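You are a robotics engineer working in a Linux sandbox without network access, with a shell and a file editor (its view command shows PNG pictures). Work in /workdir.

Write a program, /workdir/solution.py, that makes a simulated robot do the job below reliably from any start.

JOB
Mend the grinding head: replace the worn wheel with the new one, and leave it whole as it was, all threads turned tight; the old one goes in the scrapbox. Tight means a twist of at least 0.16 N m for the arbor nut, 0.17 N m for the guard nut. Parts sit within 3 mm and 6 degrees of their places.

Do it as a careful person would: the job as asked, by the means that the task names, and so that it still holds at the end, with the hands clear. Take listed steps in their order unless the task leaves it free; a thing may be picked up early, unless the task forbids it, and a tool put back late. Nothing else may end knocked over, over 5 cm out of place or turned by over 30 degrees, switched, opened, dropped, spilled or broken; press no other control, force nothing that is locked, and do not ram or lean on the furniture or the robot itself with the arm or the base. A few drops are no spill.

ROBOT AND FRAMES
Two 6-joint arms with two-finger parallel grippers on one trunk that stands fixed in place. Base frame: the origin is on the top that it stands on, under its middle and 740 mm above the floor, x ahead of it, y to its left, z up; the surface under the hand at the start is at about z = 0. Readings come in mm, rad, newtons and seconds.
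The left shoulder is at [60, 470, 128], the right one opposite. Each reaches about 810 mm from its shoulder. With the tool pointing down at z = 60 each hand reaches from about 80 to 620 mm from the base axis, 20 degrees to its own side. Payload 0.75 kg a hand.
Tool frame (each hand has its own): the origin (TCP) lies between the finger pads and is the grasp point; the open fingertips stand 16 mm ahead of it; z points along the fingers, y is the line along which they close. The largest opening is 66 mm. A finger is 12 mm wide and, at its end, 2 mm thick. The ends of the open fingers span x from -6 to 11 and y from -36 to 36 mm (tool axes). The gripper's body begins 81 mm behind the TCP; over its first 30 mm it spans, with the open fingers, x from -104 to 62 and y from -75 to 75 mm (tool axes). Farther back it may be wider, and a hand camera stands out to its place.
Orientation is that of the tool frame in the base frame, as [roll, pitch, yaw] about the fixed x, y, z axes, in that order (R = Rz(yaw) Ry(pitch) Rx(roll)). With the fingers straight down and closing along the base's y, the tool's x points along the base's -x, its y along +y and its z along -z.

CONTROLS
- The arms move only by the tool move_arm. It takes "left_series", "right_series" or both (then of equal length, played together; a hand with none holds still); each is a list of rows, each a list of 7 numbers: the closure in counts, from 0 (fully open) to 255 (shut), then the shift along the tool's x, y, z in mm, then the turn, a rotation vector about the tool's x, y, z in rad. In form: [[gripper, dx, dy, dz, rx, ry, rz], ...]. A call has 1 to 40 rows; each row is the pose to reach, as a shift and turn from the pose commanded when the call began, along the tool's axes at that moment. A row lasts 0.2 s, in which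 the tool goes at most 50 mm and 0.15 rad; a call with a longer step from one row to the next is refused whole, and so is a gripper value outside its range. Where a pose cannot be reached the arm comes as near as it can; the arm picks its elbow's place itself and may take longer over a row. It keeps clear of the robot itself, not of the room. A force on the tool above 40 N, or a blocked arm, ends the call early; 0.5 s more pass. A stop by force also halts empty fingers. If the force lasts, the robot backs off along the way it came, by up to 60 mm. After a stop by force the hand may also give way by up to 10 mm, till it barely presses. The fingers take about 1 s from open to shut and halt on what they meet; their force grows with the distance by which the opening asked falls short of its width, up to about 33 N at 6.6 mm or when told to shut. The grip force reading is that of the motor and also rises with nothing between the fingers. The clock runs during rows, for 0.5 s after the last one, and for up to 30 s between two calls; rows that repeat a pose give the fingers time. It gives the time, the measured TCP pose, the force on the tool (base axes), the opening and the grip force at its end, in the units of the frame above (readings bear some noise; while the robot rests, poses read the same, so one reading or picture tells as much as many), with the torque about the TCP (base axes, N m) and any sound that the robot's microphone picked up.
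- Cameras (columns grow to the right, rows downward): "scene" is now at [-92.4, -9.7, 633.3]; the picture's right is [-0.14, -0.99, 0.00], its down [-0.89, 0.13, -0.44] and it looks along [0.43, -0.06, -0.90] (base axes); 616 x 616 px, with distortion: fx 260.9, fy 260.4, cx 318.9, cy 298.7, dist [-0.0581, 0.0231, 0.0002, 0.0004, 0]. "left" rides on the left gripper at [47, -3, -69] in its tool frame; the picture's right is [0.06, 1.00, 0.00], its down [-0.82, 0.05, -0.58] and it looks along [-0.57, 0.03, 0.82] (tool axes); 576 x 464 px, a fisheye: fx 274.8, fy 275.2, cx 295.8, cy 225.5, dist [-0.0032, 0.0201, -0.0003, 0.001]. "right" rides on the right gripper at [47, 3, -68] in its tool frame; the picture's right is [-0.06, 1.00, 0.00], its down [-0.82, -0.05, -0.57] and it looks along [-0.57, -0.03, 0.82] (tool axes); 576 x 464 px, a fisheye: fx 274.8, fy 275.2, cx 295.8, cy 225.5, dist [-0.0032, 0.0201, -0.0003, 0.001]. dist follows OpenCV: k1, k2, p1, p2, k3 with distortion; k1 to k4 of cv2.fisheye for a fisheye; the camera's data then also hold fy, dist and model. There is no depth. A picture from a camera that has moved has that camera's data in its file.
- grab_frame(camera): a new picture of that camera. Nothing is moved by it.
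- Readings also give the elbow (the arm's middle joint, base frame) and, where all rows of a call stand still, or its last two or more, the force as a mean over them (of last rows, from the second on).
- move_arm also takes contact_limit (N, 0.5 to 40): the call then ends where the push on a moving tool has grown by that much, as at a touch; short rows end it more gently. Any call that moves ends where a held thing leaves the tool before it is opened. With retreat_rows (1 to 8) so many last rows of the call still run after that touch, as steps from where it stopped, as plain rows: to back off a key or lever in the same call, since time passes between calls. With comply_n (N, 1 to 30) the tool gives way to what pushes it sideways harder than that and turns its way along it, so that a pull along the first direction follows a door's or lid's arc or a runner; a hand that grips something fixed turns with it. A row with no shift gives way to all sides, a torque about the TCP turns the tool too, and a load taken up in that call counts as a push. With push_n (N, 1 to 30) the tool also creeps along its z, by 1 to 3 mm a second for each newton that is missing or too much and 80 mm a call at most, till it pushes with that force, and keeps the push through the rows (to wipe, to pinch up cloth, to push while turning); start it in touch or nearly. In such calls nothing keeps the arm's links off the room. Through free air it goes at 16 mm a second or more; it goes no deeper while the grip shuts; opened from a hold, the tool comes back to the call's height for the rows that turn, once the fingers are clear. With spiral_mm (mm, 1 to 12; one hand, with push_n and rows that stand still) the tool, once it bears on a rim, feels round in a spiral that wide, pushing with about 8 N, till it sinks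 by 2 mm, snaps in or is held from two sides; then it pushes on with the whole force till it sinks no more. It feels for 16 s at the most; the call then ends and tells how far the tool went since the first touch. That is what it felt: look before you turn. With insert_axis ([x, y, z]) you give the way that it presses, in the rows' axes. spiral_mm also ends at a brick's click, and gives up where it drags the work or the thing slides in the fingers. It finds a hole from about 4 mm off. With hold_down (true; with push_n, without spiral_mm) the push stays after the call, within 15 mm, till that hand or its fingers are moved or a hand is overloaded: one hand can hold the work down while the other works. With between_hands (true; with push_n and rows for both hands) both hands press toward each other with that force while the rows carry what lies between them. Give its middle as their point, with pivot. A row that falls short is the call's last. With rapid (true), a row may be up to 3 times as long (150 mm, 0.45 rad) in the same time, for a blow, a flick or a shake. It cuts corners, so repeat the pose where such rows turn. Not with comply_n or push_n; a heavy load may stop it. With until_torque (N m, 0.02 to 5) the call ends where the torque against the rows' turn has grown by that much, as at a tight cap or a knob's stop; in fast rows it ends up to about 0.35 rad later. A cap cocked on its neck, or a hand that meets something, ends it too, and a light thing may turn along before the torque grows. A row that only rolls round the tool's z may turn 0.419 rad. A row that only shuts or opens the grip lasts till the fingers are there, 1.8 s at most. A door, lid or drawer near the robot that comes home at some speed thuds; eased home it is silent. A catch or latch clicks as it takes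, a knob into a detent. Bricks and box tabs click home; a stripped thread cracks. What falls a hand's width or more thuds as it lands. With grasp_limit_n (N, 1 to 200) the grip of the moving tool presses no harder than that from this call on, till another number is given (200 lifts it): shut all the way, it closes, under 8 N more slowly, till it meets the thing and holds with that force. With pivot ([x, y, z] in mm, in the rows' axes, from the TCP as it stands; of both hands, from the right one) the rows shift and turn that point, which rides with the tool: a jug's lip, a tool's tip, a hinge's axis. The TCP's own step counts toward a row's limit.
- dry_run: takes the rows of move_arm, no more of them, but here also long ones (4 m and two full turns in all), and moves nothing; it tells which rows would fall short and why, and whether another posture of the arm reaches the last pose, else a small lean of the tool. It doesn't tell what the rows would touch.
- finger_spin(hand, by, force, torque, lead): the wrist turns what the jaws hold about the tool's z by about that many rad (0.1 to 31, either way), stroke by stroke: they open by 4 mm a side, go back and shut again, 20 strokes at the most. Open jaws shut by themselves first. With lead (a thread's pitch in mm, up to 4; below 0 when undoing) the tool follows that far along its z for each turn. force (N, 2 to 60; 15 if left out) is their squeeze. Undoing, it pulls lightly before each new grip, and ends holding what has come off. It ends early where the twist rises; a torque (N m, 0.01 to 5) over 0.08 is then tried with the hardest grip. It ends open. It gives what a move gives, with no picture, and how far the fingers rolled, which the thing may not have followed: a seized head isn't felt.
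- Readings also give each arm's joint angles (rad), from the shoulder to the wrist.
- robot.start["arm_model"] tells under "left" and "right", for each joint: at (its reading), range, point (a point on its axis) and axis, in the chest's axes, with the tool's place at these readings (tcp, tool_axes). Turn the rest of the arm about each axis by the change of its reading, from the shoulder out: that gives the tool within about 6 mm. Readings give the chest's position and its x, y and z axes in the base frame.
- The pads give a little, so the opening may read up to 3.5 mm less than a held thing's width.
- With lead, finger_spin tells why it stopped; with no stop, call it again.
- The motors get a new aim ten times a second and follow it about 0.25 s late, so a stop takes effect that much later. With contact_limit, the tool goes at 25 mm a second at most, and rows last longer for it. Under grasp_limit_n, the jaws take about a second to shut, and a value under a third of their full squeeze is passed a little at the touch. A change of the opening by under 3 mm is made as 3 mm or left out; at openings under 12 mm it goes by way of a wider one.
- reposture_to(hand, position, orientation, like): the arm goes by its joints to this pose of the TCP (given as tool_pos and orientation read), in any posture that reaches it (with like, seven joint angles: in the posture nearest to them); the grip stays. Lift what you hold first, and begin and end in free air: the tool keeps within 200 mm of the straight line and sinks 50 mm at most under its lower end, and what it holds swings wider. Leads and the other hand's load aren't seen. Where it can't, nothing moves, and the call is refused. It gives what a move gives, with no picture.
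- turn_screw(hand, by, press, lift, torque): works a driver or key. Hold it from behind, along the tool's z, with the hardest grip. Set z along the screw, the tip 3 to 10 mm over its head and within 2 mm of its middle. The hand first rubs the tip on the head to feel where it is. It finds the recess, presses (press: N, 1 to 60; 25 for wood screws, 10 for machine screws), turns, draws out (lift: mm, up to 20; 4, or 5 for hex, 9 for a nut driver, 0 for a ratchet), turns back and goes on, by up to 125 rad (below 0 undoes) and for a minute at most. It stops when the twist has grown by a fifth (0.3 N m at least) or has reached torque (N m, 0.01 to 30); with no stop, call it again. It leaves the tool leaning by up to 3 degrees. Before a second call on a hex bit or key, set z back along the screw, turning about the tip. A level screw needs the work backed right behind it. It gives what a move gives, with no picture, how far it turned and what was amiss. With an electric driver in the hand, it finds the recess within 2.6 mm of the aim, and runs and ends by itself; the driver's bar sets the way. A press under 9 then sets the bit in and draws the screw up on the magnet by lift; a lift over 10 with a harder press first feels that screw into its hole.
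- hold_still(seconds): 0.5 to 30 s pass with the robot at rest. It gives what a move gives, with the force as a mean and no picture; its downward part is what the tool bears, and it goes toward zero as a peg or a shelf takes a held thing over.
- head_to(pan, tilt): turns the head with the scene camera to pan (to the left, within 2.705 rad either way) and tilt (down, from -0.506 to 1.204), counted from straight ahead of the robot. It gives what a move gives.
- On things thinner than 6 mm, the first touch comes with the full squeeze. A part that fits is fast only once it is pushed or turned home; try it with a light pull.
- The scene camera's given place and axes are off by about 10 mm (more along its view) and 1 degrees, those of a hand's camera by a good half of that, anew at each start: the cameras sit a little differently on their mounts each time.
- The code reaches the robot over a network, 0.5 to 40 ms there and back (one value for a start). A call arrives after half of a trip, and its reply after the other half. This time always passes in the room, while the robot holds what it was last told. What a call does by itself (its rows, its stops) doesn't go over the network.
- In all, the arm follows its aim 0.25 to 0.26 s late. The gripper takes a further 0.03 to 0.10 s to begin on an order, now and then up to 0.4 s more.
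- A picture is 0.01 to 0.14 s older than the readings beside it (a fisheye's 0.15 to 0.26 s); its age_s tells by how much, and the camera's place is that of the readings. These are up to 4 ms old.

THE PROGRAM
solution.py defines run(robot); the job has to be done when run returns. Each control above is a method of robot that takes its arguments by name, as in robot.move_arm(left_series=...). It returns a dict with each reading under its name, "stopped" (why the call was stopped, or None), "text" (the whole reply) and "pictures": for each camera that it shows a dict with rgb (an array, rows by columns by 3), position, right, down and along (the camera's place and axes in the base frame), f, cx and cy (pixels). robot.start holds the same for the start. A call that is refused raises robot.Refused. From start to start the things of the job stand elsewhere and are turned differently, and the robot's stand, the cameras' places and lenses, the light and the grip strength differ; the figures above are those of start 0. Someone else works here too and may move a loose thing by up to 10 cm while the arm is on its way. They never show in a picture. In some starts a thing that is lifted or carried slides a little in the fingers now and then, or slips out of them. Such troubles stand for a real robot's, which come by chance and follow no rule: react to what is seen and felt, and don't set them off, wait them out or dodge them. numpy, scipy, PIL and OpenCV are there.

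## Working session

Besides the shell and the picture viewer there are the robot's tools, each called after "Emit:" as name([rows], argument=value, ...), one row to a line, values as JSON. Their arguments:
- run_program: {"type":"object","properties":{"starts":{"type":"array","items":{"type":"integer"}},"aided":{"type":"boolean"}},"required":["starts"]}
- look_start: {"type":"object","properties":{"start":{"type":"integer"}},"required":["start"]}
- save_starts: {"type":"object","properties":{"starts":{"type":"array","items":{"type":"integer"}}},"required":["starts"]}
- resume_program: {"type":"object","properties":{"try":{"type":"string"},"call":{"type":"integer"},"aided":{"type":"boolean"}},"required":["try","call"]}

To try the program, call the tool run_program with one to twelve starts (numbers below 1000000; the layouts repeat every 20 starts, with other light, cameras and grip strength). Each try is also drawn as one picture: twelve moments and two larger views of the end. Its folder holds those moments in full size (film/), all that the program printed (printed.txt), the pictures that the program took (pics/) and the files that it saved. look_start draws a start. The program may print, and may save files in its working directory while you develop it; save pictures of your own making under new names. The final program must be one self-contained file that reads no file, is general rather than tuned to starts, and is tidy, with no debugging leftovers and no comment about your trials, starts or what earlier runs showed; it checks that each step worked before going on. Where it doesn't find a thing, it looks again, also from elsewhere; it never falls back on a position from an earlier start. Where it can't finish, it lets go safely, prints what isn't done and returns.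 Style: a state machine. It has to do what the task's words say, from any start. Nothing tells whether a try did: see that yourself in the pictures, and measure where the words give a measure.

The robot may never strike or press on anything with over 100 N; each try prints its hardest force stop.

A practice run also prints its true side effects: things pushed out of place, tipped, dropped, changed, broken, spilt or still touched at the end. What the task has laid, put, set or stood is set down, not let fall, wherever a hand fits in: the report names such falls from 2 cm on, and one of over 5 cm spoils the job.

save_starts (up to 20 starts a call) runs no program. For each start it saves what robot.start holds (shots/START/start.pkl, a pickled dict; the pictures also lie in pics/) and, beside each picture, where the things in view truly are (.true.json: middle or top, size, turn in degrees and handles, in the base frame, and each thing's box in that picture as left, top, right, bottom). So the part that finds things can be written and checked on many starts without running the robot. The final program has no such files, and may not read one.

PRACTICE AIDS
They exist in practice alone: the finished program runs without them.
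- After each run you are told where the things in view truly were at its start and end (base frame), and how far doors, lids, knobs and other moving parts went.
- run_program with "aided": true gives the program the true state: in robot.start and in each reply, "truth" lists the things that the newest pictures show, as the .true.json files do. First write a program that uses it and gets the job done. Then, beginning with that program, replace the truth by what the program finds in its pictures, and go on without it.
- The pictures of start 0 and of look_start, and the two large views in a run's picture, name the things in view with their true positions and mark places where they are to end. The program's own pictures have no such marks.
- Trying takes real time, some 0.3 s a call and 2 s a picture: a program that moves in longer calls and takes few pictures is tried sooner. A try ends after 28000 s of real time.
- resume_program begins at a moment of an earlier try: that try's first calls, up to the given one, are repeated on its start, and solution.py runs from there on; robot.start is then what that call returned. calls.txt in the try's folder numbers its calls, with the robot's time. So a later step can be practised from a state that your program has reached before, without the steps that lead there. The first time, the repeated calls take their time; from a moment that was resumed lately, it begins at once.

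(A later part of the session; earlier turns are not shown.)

```bash
cd /workdir; cat src/c_vision.py
```

```text
# ---------------------------------------------------------------- pictures

FINGER_EDGES = np.array([[[6.2, 0, 16], [-0.8, 0, 16]], [[-3.1, 0.35, 11.75], [-25.5, 6.6, -50.2]],
                         [[9.05, 3.45, 12.45], [16.8, 20.4, -26.25]], [[9.95, 6.5, -43.1], [16.15, 7.35, -49.7]],
                         [[12.7, 7.6, -55.55], [5.2, 7.35, -55.6]], [[-18.85, 7.75, -62.2], [-18.95, 7.75, -68.5]]])
FINGER_EDGE_POINTS = (6, 30, 20, 8, 8, 8)
FINGER_EDGE_SIDES = (1, 1, -1, 1, 1, 1)
FINGER_OUTLINE = np.array([[8.5, 0, 16], [-1.7, 0, 16], [-26, 6.6, -51], [-26, 7, -57], [-19, 7.7, -62], [-19, 8, -72],
                           [0, 20, -85], [18, 28, -72], [18, 28, -59], [25, 28, -52], [24, 28, -44], [18.5, 24, -35]])
HUE_FIRST = np.eye(3) - 0.2


class View:
    """One picture, with its lens and the camera's pose as the robot reads it."""

    def __init__(self, picture):
        self.image = cv2.GaussianBlur(picture['rgb'].astype(np.float32), (0, 0), 0.8)
        self.focal = np.array([picture['f'], picture['fy']])
        self.centre = np.array([picture['cx'], picture['cy']])
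        self.dist, self.fisheye = np.array(picture['dist']), picture['model'] == 'fisheye'
        axes = np.array([picture['right'], picture['down'], picture['along']]).T
        self.read_pose = pose(Rotation.from_matrix(axes).as_matrix(), picture['position'])
        self.camera = self.read_pose
        self.free = np.zeros(self.image.shape[:2], np.uint8)
        self.free[4:-4, 4:-4] = 1

    def stretch(self, r):
        k, r2 = self.dist, r * r
        return 1 + r2 * (k[0] + r2 * (k[1] + (r2 * (k[2] + r2 * k[3]) if self.fisheye else 0)))

    def project(self, points):
        side = norm(points[..., :2]) + 1e-9
        angle = np.arctan2(side, points[..., 2])
        r = angle if self.fisheye else np.tan(np.minimum(angle, 1.2))
        return points[..., :2] * (r * self.stretch(r) / side)[..., None] * self.focal + self.centre

    def rays(self, pixels):
        flat = (np.asarray(pixels, float) - self.centre) / self.focal
        r = seen = norm(flat) + 1e-9
        for _ in range(8):
            r = seen / self.stretch(r)
        angle = r if self.fisheye else np.arctan(r)
        return np.concatenate([flat * (np.sin(angle) / seen)[..., None], np.cos(angle)[..., None]], -1)

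    def on_level(self, pixels, z):
        rays, eye = self.rays(pixels) @ self.camera[:3, :3].T, self.camera[:3, 3]
        return eye + rays * ((z - eye[2]) / np.minimum(rays[..., 2], -1e-3))[..., None]

    def normals(self, points, tangents):
        pixels = self.project(points)
        along = self.project(points + 0.05 * tangents) - pixels
        along /= norm(along)[:, None] + 1e-12
        return pixels, np.c_[-along[:, 1], along[:, 0]]

    def sensitivity(self, points, normals):
        """How far an edge moves across itself, in pixels, for each mm that its point moves."""
        here = self.project(points)
        return np.stack([((self.project(points + step) - here) * normals).sum(1) / 1e-3
                         for step in np.eye(3) * 1e-3], 1)

    def hide_fingers(self, mount, opening):
        self.free[:] = 0
        cv2.circle(self.free, tuple(int(c) for c in self.centre), 280, 1, -1)
        self.free[:4] = self.free[-30:] = self.free[:, :4] = self.free[:, -4:] = 0
        outline = np.linspace(FINGER_OUTLINE, np.roll(FINGER_OUTLINE, -1, 0), 8, axis=1).reshape(-1, 3)
        for side in (-1, 1):
            pixels = self.project(apply(inv(mount), (outline + [0, opening / 2, 0]) * [1, side, 1]))
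            cv2.fillPoly(self.free, [pixels.round().astype(np.int32)], 0)
            cv2.polylines(self.free, [pixels.round().astype(np.int32)], True, 0, 7)

    def is_free(self, pixels):
        return sample(self.free, pixels[None], cv2.INTER_NEAREST)[0] > 0

    def is_wood(self, shade):
        """Whether these shades have the hue of the bench."""
        hue = shade - LOG_COLOURS[WOOD]
        return norm(hue - hue.mean(-1, keepdims=True)) < 0.3

    def find_edges(self, pixels, normals, steps, reach):
        """Offset across each edge to the best change of colour like steps (zero: any change), and how good it is."""
        offsets = np.arange(-reach - 3, reach + 4)
        profile = sample(self.image, pixels[:, None] + offsets[None, :, None] * normals[:, None])
        slope = norm(profile[:, 4:-2] - profile[:, 2:-4])
        shade = np.log(profile + 8) @ HUE_FIRST
        change = (shade[:, 5:-1] + shade[:, 6:] - shade[:, :-6] - shade[:, 1:-5]) / 2
        score = np.where(steps.any(1)[:, None], likeness(change, steps[:, None]), 1) * np.clip(slope / 15, 0, 1)
        score[:, 1:-1] *= (slope[:, 1:-1] >= slope[:, :-2]) & (slope[:, 1:-1] >= slope[:, 2:])
        score[:, [0, -1]] = 0
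        best = np.clip(np.argmax(score * np.exp(-0.5 * (offsets[3:-3] / reach) ** 2), 1), 1, 2 * reach - 1)
        before, top, after = (slope[np.arange(len(best)), best + i] for i in (-1, 0, 1))
        fine = np.clip(0.5 * (before - after) / np.minimum(before - 2 * top + after, -1e-9), -1, 1)
        return best - reach + fine, score[np.arange(len(best)), best]


def sample(image, pixels, mode=cv2.INTER_LINEAR):
    return cv2.remap(image, pixels.astype(np.float32), None, mode, borderMode=cv2.BORDER_REPLICATE)


def likeness(change, steps):
    """How well each change of shade agrees with the expected step of colour, from 0 to 1."""
    wanted = steps @ HUE_FIRST
    size = norm(wanted) + 1e-9
    along = (change * wanted).sum(-1) / size
    return np.clip(along / size / 0.6, 0, 1) * np.clip((along / (norm(change) + 1e-6) - 0.3) / 0.5, 0, 1)


def robust_step(jacobian, offsets, scores, reach, state, stiffness):
    """The change of state that brings the edges onto those found, held by the prior's stiffness; and its spread."""
    step = np.zeros(len(state))
    for scale in np.maximum(reach / np.array([1, 2, 4, 6, 6]), 0.7):
        weights = scores / (1 + ((offsets - jacobian @ step) / scale) ** 2) ** 2 / max(1, scale) ** 2
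        spread = np.linalg.inv(jacobian.T @ (jacobian * weights[:, None]) + stiffness)
        step = spread @ (jacobian.T @ (weights * offsets) - stiffness @ state)
    return step, spread


def fit_mount(view, given, opening):
    """The camera's true pose in the tool's frame, from the edges of the open fingers; and the share that fits."""
    lines = [(np.linspace(*edge + [0, opening / 2, 0], count) * [1, side, 1],
              np.tile((edge[1] - edge[0]) * [1, side, 1] * side * inward, (count, 1)) / norm(edge[1] - edge[0]))
             for side in (-1, 1) for edge, count, inward in zip(FINGER_EDGES, FINGER_EDGE_POINTS, FINGER_EDGE_SIDES)]
    points, tangents = (np.vstack(column) for column in zip(*lines))
    local = apply(inv(given), points)
    _, normals = view.normals(local, tangents @ given[:3, :3])
    shade = np.log(cv2.GaussianBlur(view.image.mean(2), (0, 0), 2.5) + 10)
    gradient = np.dstack([cv2.Sobel(shade, -1, 1, 0), cv2.Sobel(shade, -1, 0, 1)])
    shifts = np.mgrid[-13:13.1:1, -13:13.1:1, -24:24.1:2].reshape(3, -1).T
    contrast = (sample(gradient, view.project(local[None, ::2] - shifts[:, None])) * normals[::2]).sum(2)
    state = np.r_[shifts[np.clip(contrast, -1, 0.8).mean(1).argmax()], 0, 0, 0]
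    stiffness = np.diag(np.array([8, 8, 15, 0.012, 0.012, 0.012]) ** -2.0)
    for reach in (7, 5, 4, 3, 3):
        mount = given @ twist(state)
        local = apply(inv(mount), points)
        pixels, normals = view.normals(local, tangents @ mount[:3, :3])
        offsets, scores = view.find_edges(pixels, normals, np.full((len(points), 3), 0.7), reach)
        inside = view.is_free(pixels) & (norm(pixels - view.centre) < 282)
        moves = view.sensitivity(local, normals)
        jacobian = -np.c_[moves, np.cross(local, moves)]
        state = state + robust_step(jacobian, offsets, scores * inside, reach, state, stiffness)[0]
    return given @ twist(state), np.mean(((np.abs(offsets) < 0.7) & (scores > 0.2))[inside])


def cast(parts, frames, rays):
    """Material and distance of what each ray from the camera meets first; frames are the parts' poses as it sees them."""
    material, distance = np.full(len(rays), WOOD), np.full(len(rays), np.inf)
    with np.errstate(all='ignore'):
        for part, frame in zip(parts, frames):
            origin, local = inv(frame)[:3, 3], rays @ frame[:3, :3]
            for solid in part.solids:
                enter, leave = solid.span(origin, local)
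                nearer = (enter <= leave) & (enter > 0) & (enter < distance)
                material[nearer], distance[nearer] = solid.material, enter[nearer]
    return material, distance


def visible_edges(view, parts, frames, shown, masked=True):
    """Points on the edges of the shown parts that the picture should show, and the change of colour across each."""
    points, tangents, owner, wooden = [], [], [], []
    for index in shown:
        frame = frames[index]
        for solid in parts[index].solids:
            if solid.material != UNKNOWN:
                line, along = solid.outline(inv(frame)[:3, 3])
                points.append(apply(frame, line))
                tangents.append(along @ frame[:3, :3].T)
                owner += [index] * len(line)
                wooden += [solid.material == WOOD] * len(line)
    points = np.vstack(points)
    pixels, normals = view.normals(points, np.vstack(tangents))
    inside = view.is_free(pixels) | (not masked)
    points, pixels, normals, owner, wooden = (np.asarray(a)[inside] for a in (points, pixels, normals, owner, wooden))
    beside = pixels[:, None] + np.array([-2.5, -0.25, 0.25, 2.5])[None, :, None] * normals[:, None]
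    material, distance = (a.reshape(-1, 4) for a in cast(parts, frames, view.rays(beside.reshape(-1, 2))))
    keep = ((material[:, 0] == material[:, 1]) & (material[:, 2] == material[:, 3]) & (material != UNKNOWN).all(1)
            & ((material[:, 1] != material[:, 2]) | wooden) & (distance[:, 1:3].min(1) > 0.975 * norm(points) - 1))
    steps = LOG_COLOURS[material[:, 2]] - LOG_COLOURS[material[:, 1]]
    return points[keep], pixels[keep], normals[keep], steps[keep], owner[keep]


def search(view, part, postures, middle, radius):
    """Poses, best first, at which the picture shows edges like the part's: its postures, shifted along the bench."""
    shade = (np.log(view.image + 8) @ HUE_FIRST).astype(np.float32)
    tile = np.mgrid[-30:30:2.5, -30:30:2.5].reshape(2, -1).T
    found = []
    for posture in postures:
        centre = apply(posture, part.cloud).mean(0)
        for corner in np.mgrid[30:shade.shape[1]:60, 30:shade.shape[0]:60].reshape(2, -1).T:
            spots = view.on_level(corner + tile, centre[2])
            spots = spots[norm(spots[:, :2] - middle[:2]) < radius]
            if len(spots) == 0:
                continue
            place = shifted(posture, *spots.mean(0) - centre)
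            edges = visible_edges(view, [part], [inv(view.camera) @ place], [0], masked=False)
            if len(edges[0]) < 8:
                continue
            points, _, normals, steps, _ = (a[::len(a) // 60 + 1] for a in edges)
            pixels = view.project(np.float32(points + ((spots - spots.mean(0)) @ view.camera[:3, :3])[:, None]))
            before, after = sample(shade, pixels - 2 * normals), sample(shade, pixels + 2 * normals)
            plain = np.clip(norm(after - before) / 0.15, 0, 1) * view.is_wood(before) * view.is_wood(after)
            free = sample(view.free, pixels, cv2.INTER_NEAREST)
            scores = (np.where(steps.any(1), likeness(after - before, steps), plain) * free).sum(1)
            scores = scores / (0.7 * free.sum(1) + 0.3 * len(points))
            found.append((scores.max(), shifted(posture, *spots[scores.argmax()] - centre)))
    return [place for score, place in sorted(found, key=lambda item: -item[0]) if score > 0.2]


class Fit:
    """Moves the camera and the loose parts until the edges of the shown parts lie on those in the picture.

    poses gives each part's pose: in the head's frame, or in the camera's for the part named as held.
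    loose gives for each part that may move its spread along and about its own axes.
    """

    def __init__(self, view, poses, shown, loose, camera_spread, reaches, held=None, first_guess=None):
        parts = list(poses)
        movers = list(loose)
        stiffness = np.diag(np.concatenate([np.zeros(6)] + [np.array(loose[p], float) ** -2.0 for p in movers]))
        stiffness[:6, :6] = np.linalg.inv(camera_spread)
        state = np.zeros(len(stiffness))
        if first_guess is not None:
            state[:6] = first_guess
        self.found, self.expected = dict.fromkeys(parts, 0), dict.fromkeys(parts, 0)
        spread = np.linalg.inv(stiffness)
        for reach in (*reaches, None):
            self.shift, self.spread = state[:6], spread[:6, :6]
            self.camera = view.camera @ twist(self.shift)
            self.poses = dict(poses)
            self.poses.update({p: poses[p] @ twist(state[6 * i + 6:6 * i + 12]) for i, p in enumerate(movers)})
            frames = [self.poses[p] if p is held else inv(self.camera) @ self.poses[p] for p in parts]
            points, pixels, normals, steps, owner = visible_edges(view, parts, frames, [parts.index(p) for p in shown])
            if len(points) < 8:
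                return
            offsets, scores = view.find_edges(pixels, normals, steps, reach or 3)
            if reach is None:
                break
            moves = view.sensitivity(points, normals)
            jacobian = np.zeros((len(points), len(state)))
            jacobian[:, :6] = -np.c_[moves, np.cross(points, moves)]
            if held in poses:
                jacobian[owner == parts.index(held), :6] = 0
            for i, part in enumerate(movers):
                mine, frame = owner == parts.index(part), frames[parts.index(part)]
                local = moves[mine] @ frame[:3, :3]
                jacobian[mine, 6 * i + 6:6 * i + 12] = np.c_[local, np.cross(apply(inv(frame), points[mine]), local)]
            step, spread = robust_step(jacobian, offsets, scores, reach, state, stiffness)
            state = state + step
        good = (np.abs(offsets) < 1.3) & (scores > 0.3)
        self.marks = pixels, offsets, scores
        for index, part in enumerate(parts):
            self.found[part], self.expected[part] = int(good[owner == index].sum()), int((owner == index).sum())

    def share(self, *parts):
        """The share of these parts' edges that were found."""
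        return sum(self.found[p] for p in parts) / (sum(self.expected[p] for p in parts) + 8)
```

```bash
cd /workdir; cat src/d_arm.py
```

```text
# ---------------------------------------------------------------- arms

JOINTS = [0, 1, 3, 4, 5, 6]
SAG = np.array([[0, 0, -0.008, 0, 0, 0], [0, -4.7e-5, 0, 0, 0, 0]])
FRICTION = np.array([[0.0017, 0.0052, 0.0065, 0.0015, 0.003, 0.0028], [0, 3.1e-5, 0, 0, 0, 0]])
WRIST_RANGE = 2.75
TOUCH = 5.0
FULL_OPENING = 66.0
SHUT = 255
ERROR_SPREAD = np.r_[0.04, 0.02, 0.02, 0.06, 0.04, 0.06, 0.015, 0.015, 12, 12, 3, 0.4, 0.3, 0.5, 0.004, 0.004]
LOCAL_SPREAD = np.array([0.5, 0.5, 0.6, 0.003, 0.003, 0.003])


class Link:
    """The robot's controls, with the newest readings."""

    def __init__(self, robot):
        self.robot, self.readings = robot, robot.start

    def call(self, control, **arguments):
        reply = getattr(self.robot, control)(**arguments)
        if 'left_tool_pos' in reply:
            self.readings = reply
        return reply

    def picture(self, camera):
        return View(self.call('grab_frame', camera=camera)['pictures'][camera])


class Arm:
    """One arm. A Kalman filter learns from the pictures how its true pose differs from the read one.

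    The filter's state: six joint offsets, the flex of shoulder and elbow, the shift of the base, the tool's shift
    and lean, and a remainder that only holds near the last picture.
    """

    def __init__(self, link, side, base):
        self.link, self.side, self.base = link, side, base
        model = link.robot.start['arm_model'][side]
        chest = pose(np.array(link.readings['chest axes']).T, link.readings['chest position'])
        self.zero, self.limits = np.array(model['at'])[JOINTS], np.array(model['range'])[JOINTS]
        self.pivots = apply(chest, np.array(model['point'])[JOINTS])
        self.axes = np.array(model['axis'])[JOINTS] @ chest[:3, :3].T
        self.axes /= norm(self.axes)[:, None]
        self.home = chest @ pose(Rotation.from_matrix(np.array(model['tool_axes']).T).as_matrix(), model['tcp'])
        self.length = norm(self.pivots[2] - self.pivots[1]) + norm(self.pivots[4] - self.pivots[2])
        self.hand = norm(self.home[:3, 3] - self.pivots[4])
        self.error = np.zeros(22)
        self.error_spread = np.diag(np.r_[ERROR_SPREAD, LOCAL_SPREAD] ** 2)
        self.seen_at = self.joints()
        self.lead, self.push = np.zeros(6), np.zeros(6)
        self.closure, self.mount, self.load, self.corrected = 0, None, None, False

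    @property
    def shoulder(self):
        return apply(self.base, self.pivots[1]) + self.error[8:11]

    def read(self, name):
        return self.link.readings[f'{self.side}_{name}']

    def read_pose(self):
        return pose(Rotation.from_euler('xyz', self.read('orientation')).as_matrix(), self.read('tool_pos'))

    def forward(self, joints):
        """The tool's pose in the base frame for these joint readings, and how it moves with each."""
        frame, axes, pivots = np.eye(4), [], []
        for axis, pivot, angle in zip(self.axes, self.pivots, joints - self.zero):
            axes.append(frame[:3, :3] @ axis)
            pivots.append(apply(frame, pivot))
            turn = rot(axis * angle)
            frame = frame @ pose(turn, pivot - turn @ pivot)
        frame = frame @ self.home
        return frame, np.c_[np.cross(axes, frame[:3, 3] - np.array(pivots)), axes].T

    def joints(self):
        """The joint readings, refined by the finer reading of the tool's pose."""
        joints = np.array(self.read('joint angles'))[JOINTS]
        frame, jacobian = self.forward(joints)
        weights = np.array([0.2, 0.2, 0.2, 0.002, 0.002, 0.002]) ** -2.0
        return joints + np.linalg.solve(jacobian.T @ (jacobian * weights[:, None]) + np.eye(6) / 0.001 ** 2,
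                                        jacobian.T @ (weights * difference(self.read_pose(), frame)))

    def truly(self, joints):
        """The tool's true pose in the head's frame, and how it moves with each number of the filter's state."""
        error = self.error
        lever = self.forward(joints)[1][2, 1:3] / 500
        frame, jacobian = self.forward(joints + error[:6] + np.r_[0, error[6:8] * lever, 0, 0, 0])
        frame = self.base @ frame @ twist(np.r_[error[11:16], 0])
        jacobian = np.kron(np.eye(2), self.base[:3, :3]) @ jacobian
        tool = np.kron(np.eye(2), frame[:3, :3])[:, :5]
        frame = pose(rot(error[19:22]) @ frame[:3, :3], frame[:3, 3] + error[8:11] + error[16:19])
        return frame, np.c_[jacobian, jacobian[:, 1:3] * lever, np.eye(6)[:, :3], tool, np.eye(6)]

    def pose(self):
        return self.truly(self.joints())[0]

    def camera_spread(self):
        """Lets the local remainder fade with the way since the last picture; gives the spread of the camera's pose."""
        joints = self.joints()
        kept = np.r_[np.ones(16), np.full(6, 0.97 * np.exp(-norm((joints - self.seen_at) * [1, 1, 1, 1, 1, 0.3]) / 0.5))]
        self.seen_at, self.error = joints, self.error * kept
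        self.error_spread = self.error_spread * np.outer(kept, kept)
        self.error_spread[16:, 16:] += np.diag(LOCAL_SPREAD ** 2 * (1 - kept[16:] ** 2))
        frame, jacobian = self.truly(joints)
        camera = frame @ self.mount
        carry = np.eye(6)
        carry[:3, 3:] = np.cross(np.eye(3), camera[:3, 3] - frame[:3, 3]).T
        self.seen_through = np.kron(np.eye(2), camera[:3, :3].T) @ carry @ jacobian
        return self.seen_through @ self.error_spread @ self.seen_through.T

    def learn(self, fit):
        before = self.seen_through @ self.error_spread @ self.seen_through.T
        gain = self.error_spread @ self.seen_through.T @ np.linalg.inv(before)
        self.error = self.error + gain @ fit.shift
        self.error_spread = self.error_spread - gain @ (before - fit.spread) @ gain.T
        for _ in range(3):
            frame, jacobian = self.truly(self.seen_at)
            gain = self.error_spread @ jacobian.T @ np.linalg.inv(jacobian @ self.error_spread @ jacobian.T)
            self.error = self.error + gain @ difference(fit.camera @ inv(self.mount), frame)

    def stretch(self, target):
        """How far the wrist lies from the shoulder at this pose, as a share of the stretched arm."""
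        return norm(apply(target, [0, 0, -self.hand]) - self.shoulder) / self.length

    def solve(self, target, joints):
        for _ in range(40):
            frame, jacobian = self.truly(joints)
            miss = difference(target, frame)
            if norm(miss[:3]) < 0.01 and norm(miss[3:]) < 1e-4:
                return joints
            step = np.linalg.solve(jacobian[:, :6], miss)
            joints = joints + step * min(1.0, 0.3 / np.abs(step).max())
            joints[2] = max(joints[2], self.limits[2, 0])
        raise Trouble(f'the {self.side} arm does not reach that far')

    def bearing(self, frame):
        return np.arctan2(*(frame[:2, 3] - self.shoulder[:2])[::-1])

    def wrist(self, frame):
        """The roll of the wrist that this pose takes."""
        return wrap(self.bearing(frame) - heading(frame))

    def line(self, start, target, stride):
        """Poses along the straight way, turning the way that the wrist allows."""
        turn = wrap(self.bearing(target) - self.bearing(start)) - self.wrist(target) + self.wrist(start)
        lean = rotvec(spun(start, turn)[:3, :3].T @ target[:3, :3])
        shift = target[:3, 3] - start[:3, 3]
        count = int(np.ceil(max(norm(shift) / stride, (abs(turn) + norm(lean)) / 0.11, 1)))
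        return [pose(spun(start, share * turn)[:3, :3] @ rot(share * lean), start[:3, 3] + share * shift)
                for share in np.arange(1, count + 1) / count]

    def dead_band(self, joints):
        """Middle and half width of the band in which a joint does not follow its aim; both grow with the reach."""
        lever = np.array([1, abs(self.forward(joints)[1][2, 1])])
        return lever @ SAG, lever @ FRICTION

    def send(self, rows, **options):
        """Plays the rows. Gives whether a limit among the options ended them; any other stop is a trouble."""
        stopped = self.link.call('move_arm', **{f'{self.side}_series': rows}, **options)['stopped']
        if stopped:
            self.lead, self.push = -self.dead_band(self.joints())[0], np.zeros(6)
            if 'left the tool' in stopped and self.load:
                self.load.holder, self.load.pose, self.load.lost = None, self.pose() @ self.load.pose, True
                self.load = None
                raise Trouble(f'the {self.side} hand lost what it held')
            if not (options and 'torque' in stopped):
                raise Trouble(f'the {self.side} arm was stopped: {stopped}')
        return bool(stopped)

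    def move(self, *targets, stride=22.0, pressing=False):
        """Goes through the targets in straight lines. Each joint's aim leads by its friction, so that it keeps to the way.

        A pressing move keeps up the push that the last one left; any other lets it off.
        """
        joints = self.joints()
        aim = self.forward(joints + self.dead_band(joints)[0] + self.lead + self.push)[0]
        lead, push, aims = self.lead, self.push * pressing, []
        for start, target in zip((self.pose(), *targets), targets):
            for frame in self.line(start, target, stride):
                last, joints = joints, self.solve(frame, joints)
                sag, friction = self.dead_band(joints)
                lead = np.clip(lead + 10 * (joints - last), -friction, friction)
                aims.append(self.forward(joints + sag + lead + push)[0])
            aims.append(aims[-1])
        for first in range(0, len(aims), 40):
            chunk = aims[first:first + 40]
            self.send([[self.closure, *untwist(inv(aim) @ frame).tolist()] for frame in chunk])
            aim = chunk[-1]
        ahead = joints + lead + push - self.joints()
        self.lead = np.clip(ahead, -friction, friction)
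        self.push = (ahead - self.lead) * pressing

    def settle(self, target, within=0.6, tries=6):
        """Corrects the pose until the tool is at the target."""
        for _ in range(tries):
            miss = difference(target, self.pose())
            if max(norm(miss[:2]), 0.6 * abs(miss[2]), 60 * norm(miss[3:])) < within:
                return
            self.move(target, stride=7.0)

    def lift(self, height):
        self.move(shifted(self.pose(), z=height), stride=6.0)

    def lower(self, target, guided=-np.inf):
        """Steps down until the hand bears on something, then eases off. Gives how far over the target that is.

        Below the height guided the hand goes where the pin leads it.
        """
        unloaded = None
        for _ in range(60):
            now = self.pose()
            over = now[2, 3] - target[2, 3]
            if over < -6:
                break
            step = shifted(target, z=over - (3.0 if over > 4.5 else 1.5))
            if now[2, 3] < guided:
                step[:2, 3] = now[:2, 3]
            self.move(step, pressing=True)
            force = self.read('contact_force')[2]
            unloaded = min(force, 2.0) if unloaded is None else unloaded
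            if force > unloaded + TOUCH:
                break
        self.move(self.pose())
        return self.pose()[2, 3] - target[2, 3]

    def aim_fingers(self, opening):
        self.closure = SHUT if opening is None else max(0, int(round(SHUT * (1 - opening / FULL_OPENING))))

    def grip(self, opening=None):
        """Opens the fingers to that width, or shuts them; gives the width that they end at."""
        self.aim_fingers(opening)
        self.send([[self.closure, 0, 0, 0, 0, 0, 0]] * 3)
        return self.read('opening')

    def roll(self, angle, sink=0.0, step=0.41, **options):
        """Turns the tool about its own axis while it sinks along it; a positive angle tightens a thread."""
        count = int(np.ceil(abs(angle) / step))
        shares = [*np.linspace(0, 1, max(count, 1) + 1), 1]
        return self.send([[self.closure, 0, 0, sink * share, 0, 0, angle * share] for share in shares], **options)
```

```bash
cd /workdir; cat src/e_cell.py
```

```text
# ---------------------------------------------------------------- the bench

ON_BENCH = [6, 6, 0.3, 0.003, 0.003, 0.08]
ON_PIN = [0.7, 0.7, 4, 0.02, 0.02, 0.02]
IN_HAND = [3, 0.5, 3, 0.02, 0.08, 0.05]
SCENE_SPREAD = np.diag([8, 8, 12, 0.02, 0.02, 0.02]) ** 2
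SEEN = 0.42
REACH = 0.991
HAND_BOXES = np.array([[[30, -18, -81], [70, 18, -52]], [[-104, -75, -111], [62, 75, -81]],
                       [[-110, -80, -260], [85, 80, -111]]], float)
FINGER_BOXES = np.array([[[-10, 0, -5], [13, 10, 16]], [[-19, 0, -30], [18, 22, -5]], [[-27, 0, -81], [26, 30, -30]]], float)
FINGERTIP = 16.0


def turns(level, yaws, lean=np.eye(4)):
    return [at(0, 0, level, yaw) @ lean for yaw in yaws]


def gap(points, boxes):
    """How far the nearest point lies outside the boxes."""
    return np.maximum(boxes[:, None, 0] - points, points - boxes[:, None, 1]).max(2).min(initial=100)


class Cell:
    """The bench as the program knows it: what stands where, how to see it, and how to get about."""

    def __init__(self, robot):
        self.link = Link(robot)
        self.head = Part('grinding head', HEAD, np.eye(4))
        self.left_nut = Piece('left guard nut', GUARD_NUT, POST_Y, 110, STUD_TOP, 24.4, 18, pitch=1.0)
        self.right_nut = Piece('right guard nut', GUARD_NUT, -POST_Y, 110, STUD_TOP, 24.4, 18, pitch=1.0)
        self.guard = Piece('guard', GUARD, 0, 105, STUD_TOP, 25.4, 24)
        self.arbor_nut = Piece('arbor nut', ARBOR_NUT, 0, 75, SPINDLE_TOP, 30, 18, pitch=1.5)
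        self.flange = Piece('flange', FLANGE, 0, 65, SPINDLE_TOP, 36, 17.8)
        self.worn_wheel = Piece('worn wheel', WORN_WHEEL, 0, 45, SPINDLE_TOP, 55, 19)
        self.new_wheel = Piece('new wheel', NEW_WHEEL, 0, 45, SPINDLE_TOP, 56, 19)
        self.box, self.board, self.rest = Part('scrapbox', SCRAPBOX), Part('board', BOARD), Part('guard rest', REST)
        self.leaflet, self.trunk = Part('leaflet', LEAFLET), Part('trunk', TRUNK)
        self.head.seated, self.new_wheel.seated, self.new_wheel.pose = True, False, None
        self.parts = [self.head, self.left_nut, self.right_nut, self.guard, self.arbor_nut, self.flange,
                      self.worn_wheel, self.new_wheel, self.box, self.board, self.rest, self.leaflet, self.trunk]
        self.base = np.eye(4)
        self.arms = [Arm(self.link, side, self.base) for side in ('left', 'right')]

    def standing(self):
        return [part for part in self.parts if part.pose is not None and not part.holder and not part.lost]

    # ------------------------------------------------------------ seeing

    def survey(self):
        """Calibrates the hand cameras, and finds the head and what stands around it."""
        for arm in self.arms:
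            home = self.home(arm)
            arm.move(shifted(home, z=arm.pose()[2, 3] - home[2, 3]), home)
            arm.grip(FULL_OPENING)
            self.calibrate(arm)
        view = self.scene()
        self.find_head(view)
        for part in (self.new_wheel, self.box, self.board):
            self.find(part, view)
        self.rest.pose = self.board.pose @ REST_ON_BOARD
        self.recognise(view, self.leaflet)

    def calibrate(self, arm):
        for _ in range(4):
            view = self.link.picture(arm.side)
            arm.mount, share = fit_mount(view, inv(arm.read_pose()) @ view.read_pose, arm.read('opening'))
            if share > 0.6:
                return
            arm.move(spun(arm.pose(), 0.4))
        raise Trouble(f'the {arm.side} camera does not show the fingers')

    def scene(self):
        view = self.link.picture('scene')
        view.camera = self.base @ view.read_pose
        return view

    def find_head(self, view):
        """Moves the frame of all work to the head."""
        poses = {part: part.pose for part in self.parts if part.seated}
        fits, camera = [], view.camera
        for place in search(view, self.guard, turns(105, np.arange(-3, 4) * 0.15), apply(self.base, [300, 0, 0]), 350)[:5]:
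            view.camera = self.guard.seat @ inv(place) @ camera
            fits.append(Fit(view, poses, poses, {}, SCENE_SPREAD / 4, (4, 3, 3)))
        best = max(fits, key=lambda fit: fit.share(*poses), default=None)
        if best is None or best.share(*poses) < SEEN:
            self.link.call('head_to', pan=np.random.uniform(-0.4, 0.4), tilt=1.1)
            raise Trouble('the grinding head is not in view')
        middle = apply(view.read_pose @ inv(best.camera), [0, 0, 60])
        self.base = inv(at(*middle[:2], 0, heading(view.read_pose @ inv(best.camera))))
        view.camera, self.trunk.pose = self.base @ view.read_pose, self.base
        for arm in self.arms:
            arm.base = self.base

    def postures(self, part):
        """The ways in which a part may stand, each at the origin of the bench."""
        if part is self.box:
            return turns(0, np.arange(9) * np.pi / 18)
        if part is self.board:
            return turns(0, np.arange(-5, 6) * 0.06)
        if part is self.leaflet:
            return turns(0, np.arange(-5, 6) * 0.09, LEAFLET_LEAN)
        if part in (self.rest, self.guard):
            level = (REST_ON_BOARD if part is self.rest else REST_ON_BOARD @ GUARD_ON_REST)[2, 3]
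            return turns(level, heading(self.rest.pose) + np.arange(-4, 5) * 0.07)
        return turns(0, [0]) + turns(BOARD_TOP, [0])

    def plausible(self, part, place):
        """Whether the part could stand there: on what is under it, and not where its twin is."""
        twins = [other for other in self.standing() if other is not part and other.solids is part.solids]
        if isinstance(part, Piece) and part.round and self.board.pose is not None:
            if abs(self.level(place) - place[2, 3]) > 5:
                return False
        return all(apart(twin.pose, place) > 18 for twin in twins)

    def level(self, place):
        return BOARD_TOP if gap(apply(inv(self.board.pose), [[*place[:2, 3], 5]]), boxes_of(BOARD[:1])) < 0 else 0.0

    def guesses(self, view, part, radius):
        middle = apply(self.base, [300, 0, 0]) if part.pose is None else part.pose[:3, 3]
        return [place for place in search(view, part, self.postures(part), middle, radius) if self.plausible(part, place)]

    def recognise(self, view, part, radius=480):
        """Looks for the part in a picture of the scene camera."""
        fits = [Fit(view, {part: place}, [part], {part: ON_BENCH}, np.eye(6) * 1e-8, (4, 3, 3))
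                for place in self.guesses(view, part, radius)[:6]]
        best = max(fits, key=lambda fit: fit.share(part), default=None)
        if best is None or best.share(part) < SEEN:
            return False
        part.pose, part.lost = best.poses[part], False
        return True

    def find(self, part, view=None):
        """Looks for the part with the scene camera; if need be with the hands out of the way, and from other sides."""
        if self.recognise(view or self.scene(), part):
            return
        for arm in self.arms:
            self.travel(arm, self.home(arm))
        for pan in (0.4, -0.4, 0.0):
            self.link.call('head_to', pan=pan, tilt=1.15)
            if self.recognise(self.scene(), part):
                return
        raise Trouble(f'the {part.name} is nowhere in view')

    def look(self, arm, *sought):
        """Corrects the arm by a picture of its camera, and measures the held part and the sought ones.

        Gives whether all of them were recognised.
        """
        view = self.link.picture(arm.side)
        view.hide_fingers(arm.mount, arm.read('opening'))
        spread = arm.camera_spread()
        view.camera = arm.pose() @ arm.mount
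        poses = {part: part.pose for part in self.standing()}
        anchors = [part for part in poses if part.seated and part not in sought]
        loose = {part: ON_PIN if part.seated else ON_BENCH for part in sought}
        if arm.load:
            poses[arm.load], loose[arm.load] = inv(arm.mount) @ arm.load.pose, IN_HAND

        def attempt(changed, reaches=(12, 8, 5, 3), first_guess=None):
            return Fit(view, {**poses, **changed}, anchors + list(loose), loose, spread, reaches, arm.load, first_guess)

        fit = attempt({})
        if not arm.corrected:
            starts = [np.r_[0, 0, 0, x, y, 0] * 0.08 for x in range(-2, 3) for y in range(-2, 3)]
            fit = max((attempt({}, (20, 14, 9, 5, 3), start) for start in starts), key=lambda f: f.share(*anchors))
            if fit.share(*anchors) < SEEN:
                raise Trouble(f'the {arm.side} camera does not show the head')
        for part in loose:
            if fit.share(part) < SEEN + 0.2:
                if part is arm.load:
                    others = [inv(arm.mount) @ twist([x, 0, z, 0, lean, 0]) @ part.pose
                              for x in (-4, 0, 4) for z in (0, 5) for lean in (-0.15, 0.15)]
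                elif part.seated:
                    others = [shifted(part.pose, z=z) for z in (-5, 5, 10)]
                else:
                    others = self.guesses(view, part, 140)[:5]
                fit = max([fit] + [attempt({part: other}) for other in others], key=lambda f: f.share(part))
                poses[part] = fit.poses[part] if fit.share(part) > SEEN else poses[part]
        seen = [part for part in loose if fit.share(part) > SEEN]
        if fit.share(*anchors, *seen) > 0.3:
            arm.learn(fit)
            arm.corrected = True
        for part in seen:
            part.pose = arm.mount @ fit.poses[part] if part is arm.load else fit.poses[part]
        self.last = view, fit, loose
        return len(seen) == len(loose)

    # ------------------------------------------------------------ getting about

    def home(self, arm):
        return self.base @ hand_down([230, 380 if arm.side == 'left' else -380, 220], 0)

    def obstacles(self, *but):
        return np.vstack([apply(part.pose, part.cloud) for part in self.standing() if part not in but])

    def room(self, tool, opening, points, load=None):
        """How far the hand at this pose, with what it holds, keeps from those points that lie over its lowest end."""
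        fingers = FINGER_BOXES + [0, opening / 2, 0]
        boxes = np.vstack([HAND_BOXES, fingers, np.sort(fingers * [1, -1, 1], 1)])
        points = points[norm(points[:, :2] - tool[:2, 3]) < 190]
        room = gap(apply(inv(tool), points[points[:, 2] > tool[2, 3] - FINGERTIP - 0.5]), boxes)
        return min(room, gap(apply(inv(tool @ load.pose), points), boxes_of(load.solids))) if load else room

    def best_tool(self, arm, place, hold, opening, turnable, but=(), lift=0.0):
        """The tool's pose that has a part at place when it is held so; turned about the part for the most room."""
        points, now, options = self.obstacles(*but), arm.pose(), []
        for angle in np.arange(36) * np.pi / 18 if turnable else [0]:
            tool = spun(place, angle) @ inv(hold)
            if abs(arm.wrist(tool)) < WRIST_RANGE and arm.stretch(shifted(tool, z=lift)) < REACH:
                room = min(self.room(shifted(tool, z=z), opening, points) for z in (0, lift / 2, lift))
                turning = abs(arm.wrist(tool) - arm.wrist(now)) + 0.5 * abs(arm.wrist(tool))
                if room > 2:
                    options.append((min(room, 16) - 1.5 * turning, tool))
        return max(options, key=lambda option: option[0])[1] if options else None

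    def route(self, arm, target):
        """Corners of a short, low way to the target that keeps clear of everything."""
        start, points, opening = arm.pose(), self.obstacles(), arm.read('opening')
        ends = [(end, self.room(end, opening, points, arm.load)) for end in (start, target)]

        def raised(frame, height):
            while height > frame[2, 3] and arm.stretch(shifted(frame, z=height - frame[2, 3])) > REACH - 0.005:
                height -= 4
            return shifted(frame, z=max(0, height - frame[2, 3]))

        def is_clear(frame):
            wanted = min(12, *(room + 0.15 * norm(frame[:3, 3] - end[:3, 3]) - 1 for end, room in ends))
            over = 8 if min(apart(frame, end) for end, _ in ends) > 5 else 0
            return (arm.stretch(frame) < REACH + 0.003 and self.room(frame, opening, points, arm.load) >= wanted
                    and self.room(shifted(frame, z=-over), opening, points, arm.load) >= min(wanted, 0))

        detours = [[]] + [[shifted(end, size * np.cos(angle), size * np.sin(angle))] for end in (start, target)
                          for size in (28, 90) for angle in np.arange(12) * np.pi / 6]
        ways = [[raised(frame, max(start[2, 3], target[2, 3]) + rise) for frame in (start, *detour, target)] + [target]
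                for rise in range(0, 200, 20) for detour in detours]
        for way in sorted(ways, key=lambda way: 15 * len(way) + sum(norm(np.diff([start[:3, 3]] + [f[:3, 3] for f in way], axis=0)))):
            if all(is_clear(frame) for a, b in zip([start] + way, way) for frame in arm.line(a, b, 10)):
                return [b for a, b in zip([start] + way, way) if norm(difference(a, b)) > 0.01] or [target]
        raise Trouble(f'the {arm.side} hand finds no free way')

    def travel(self, arm, target):
        """Takes the hand to the target, once the other one is out of the way."""
        for other in self.arms:
            if other is not arm and apart(other.pose(), self.home(other)) > 40 and apart(target, self.home(arm)) > 1:
                self.travel(other, self.home(other))
        if norm(difference(target, arm.pose()) * [1, 1, 1, 60, 60, 60]) > 1:
            arm.move(*self.route(arm, target))

    def free_spots(self, piece, near):
        """Places on the bench or the board with nothing around them, the nearest first."""
        points = self.obstacles(piece)
        radius = piece.width / 2
        spots = [self.base @ at(x, y, 0) for x in range(110, 420, 15) for y in range(-330, 400, 15)]
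        for spot in sorted(spots, key=lambda spot: apart(spot, near)):
            edge = gap(apply(inv(self.board.pose), [[*spot[:2, 3], 5]]), boxes_of(BOARD[:1]) * [1, 1, 100] - [0, 0, 500])
            spot = shifted(spot, z=self.level(spot))
            around = points[points[:, 2] > spot[2, 3] + 2]
            if abs(edge) > radius + 20 and norm(around[:, :2] - spot[:2, 3]).min() > radius + 25:
                yield spot


def boxes_of(solids):
    return np.array([[solid.low, solid.high] for solid in solids])
```

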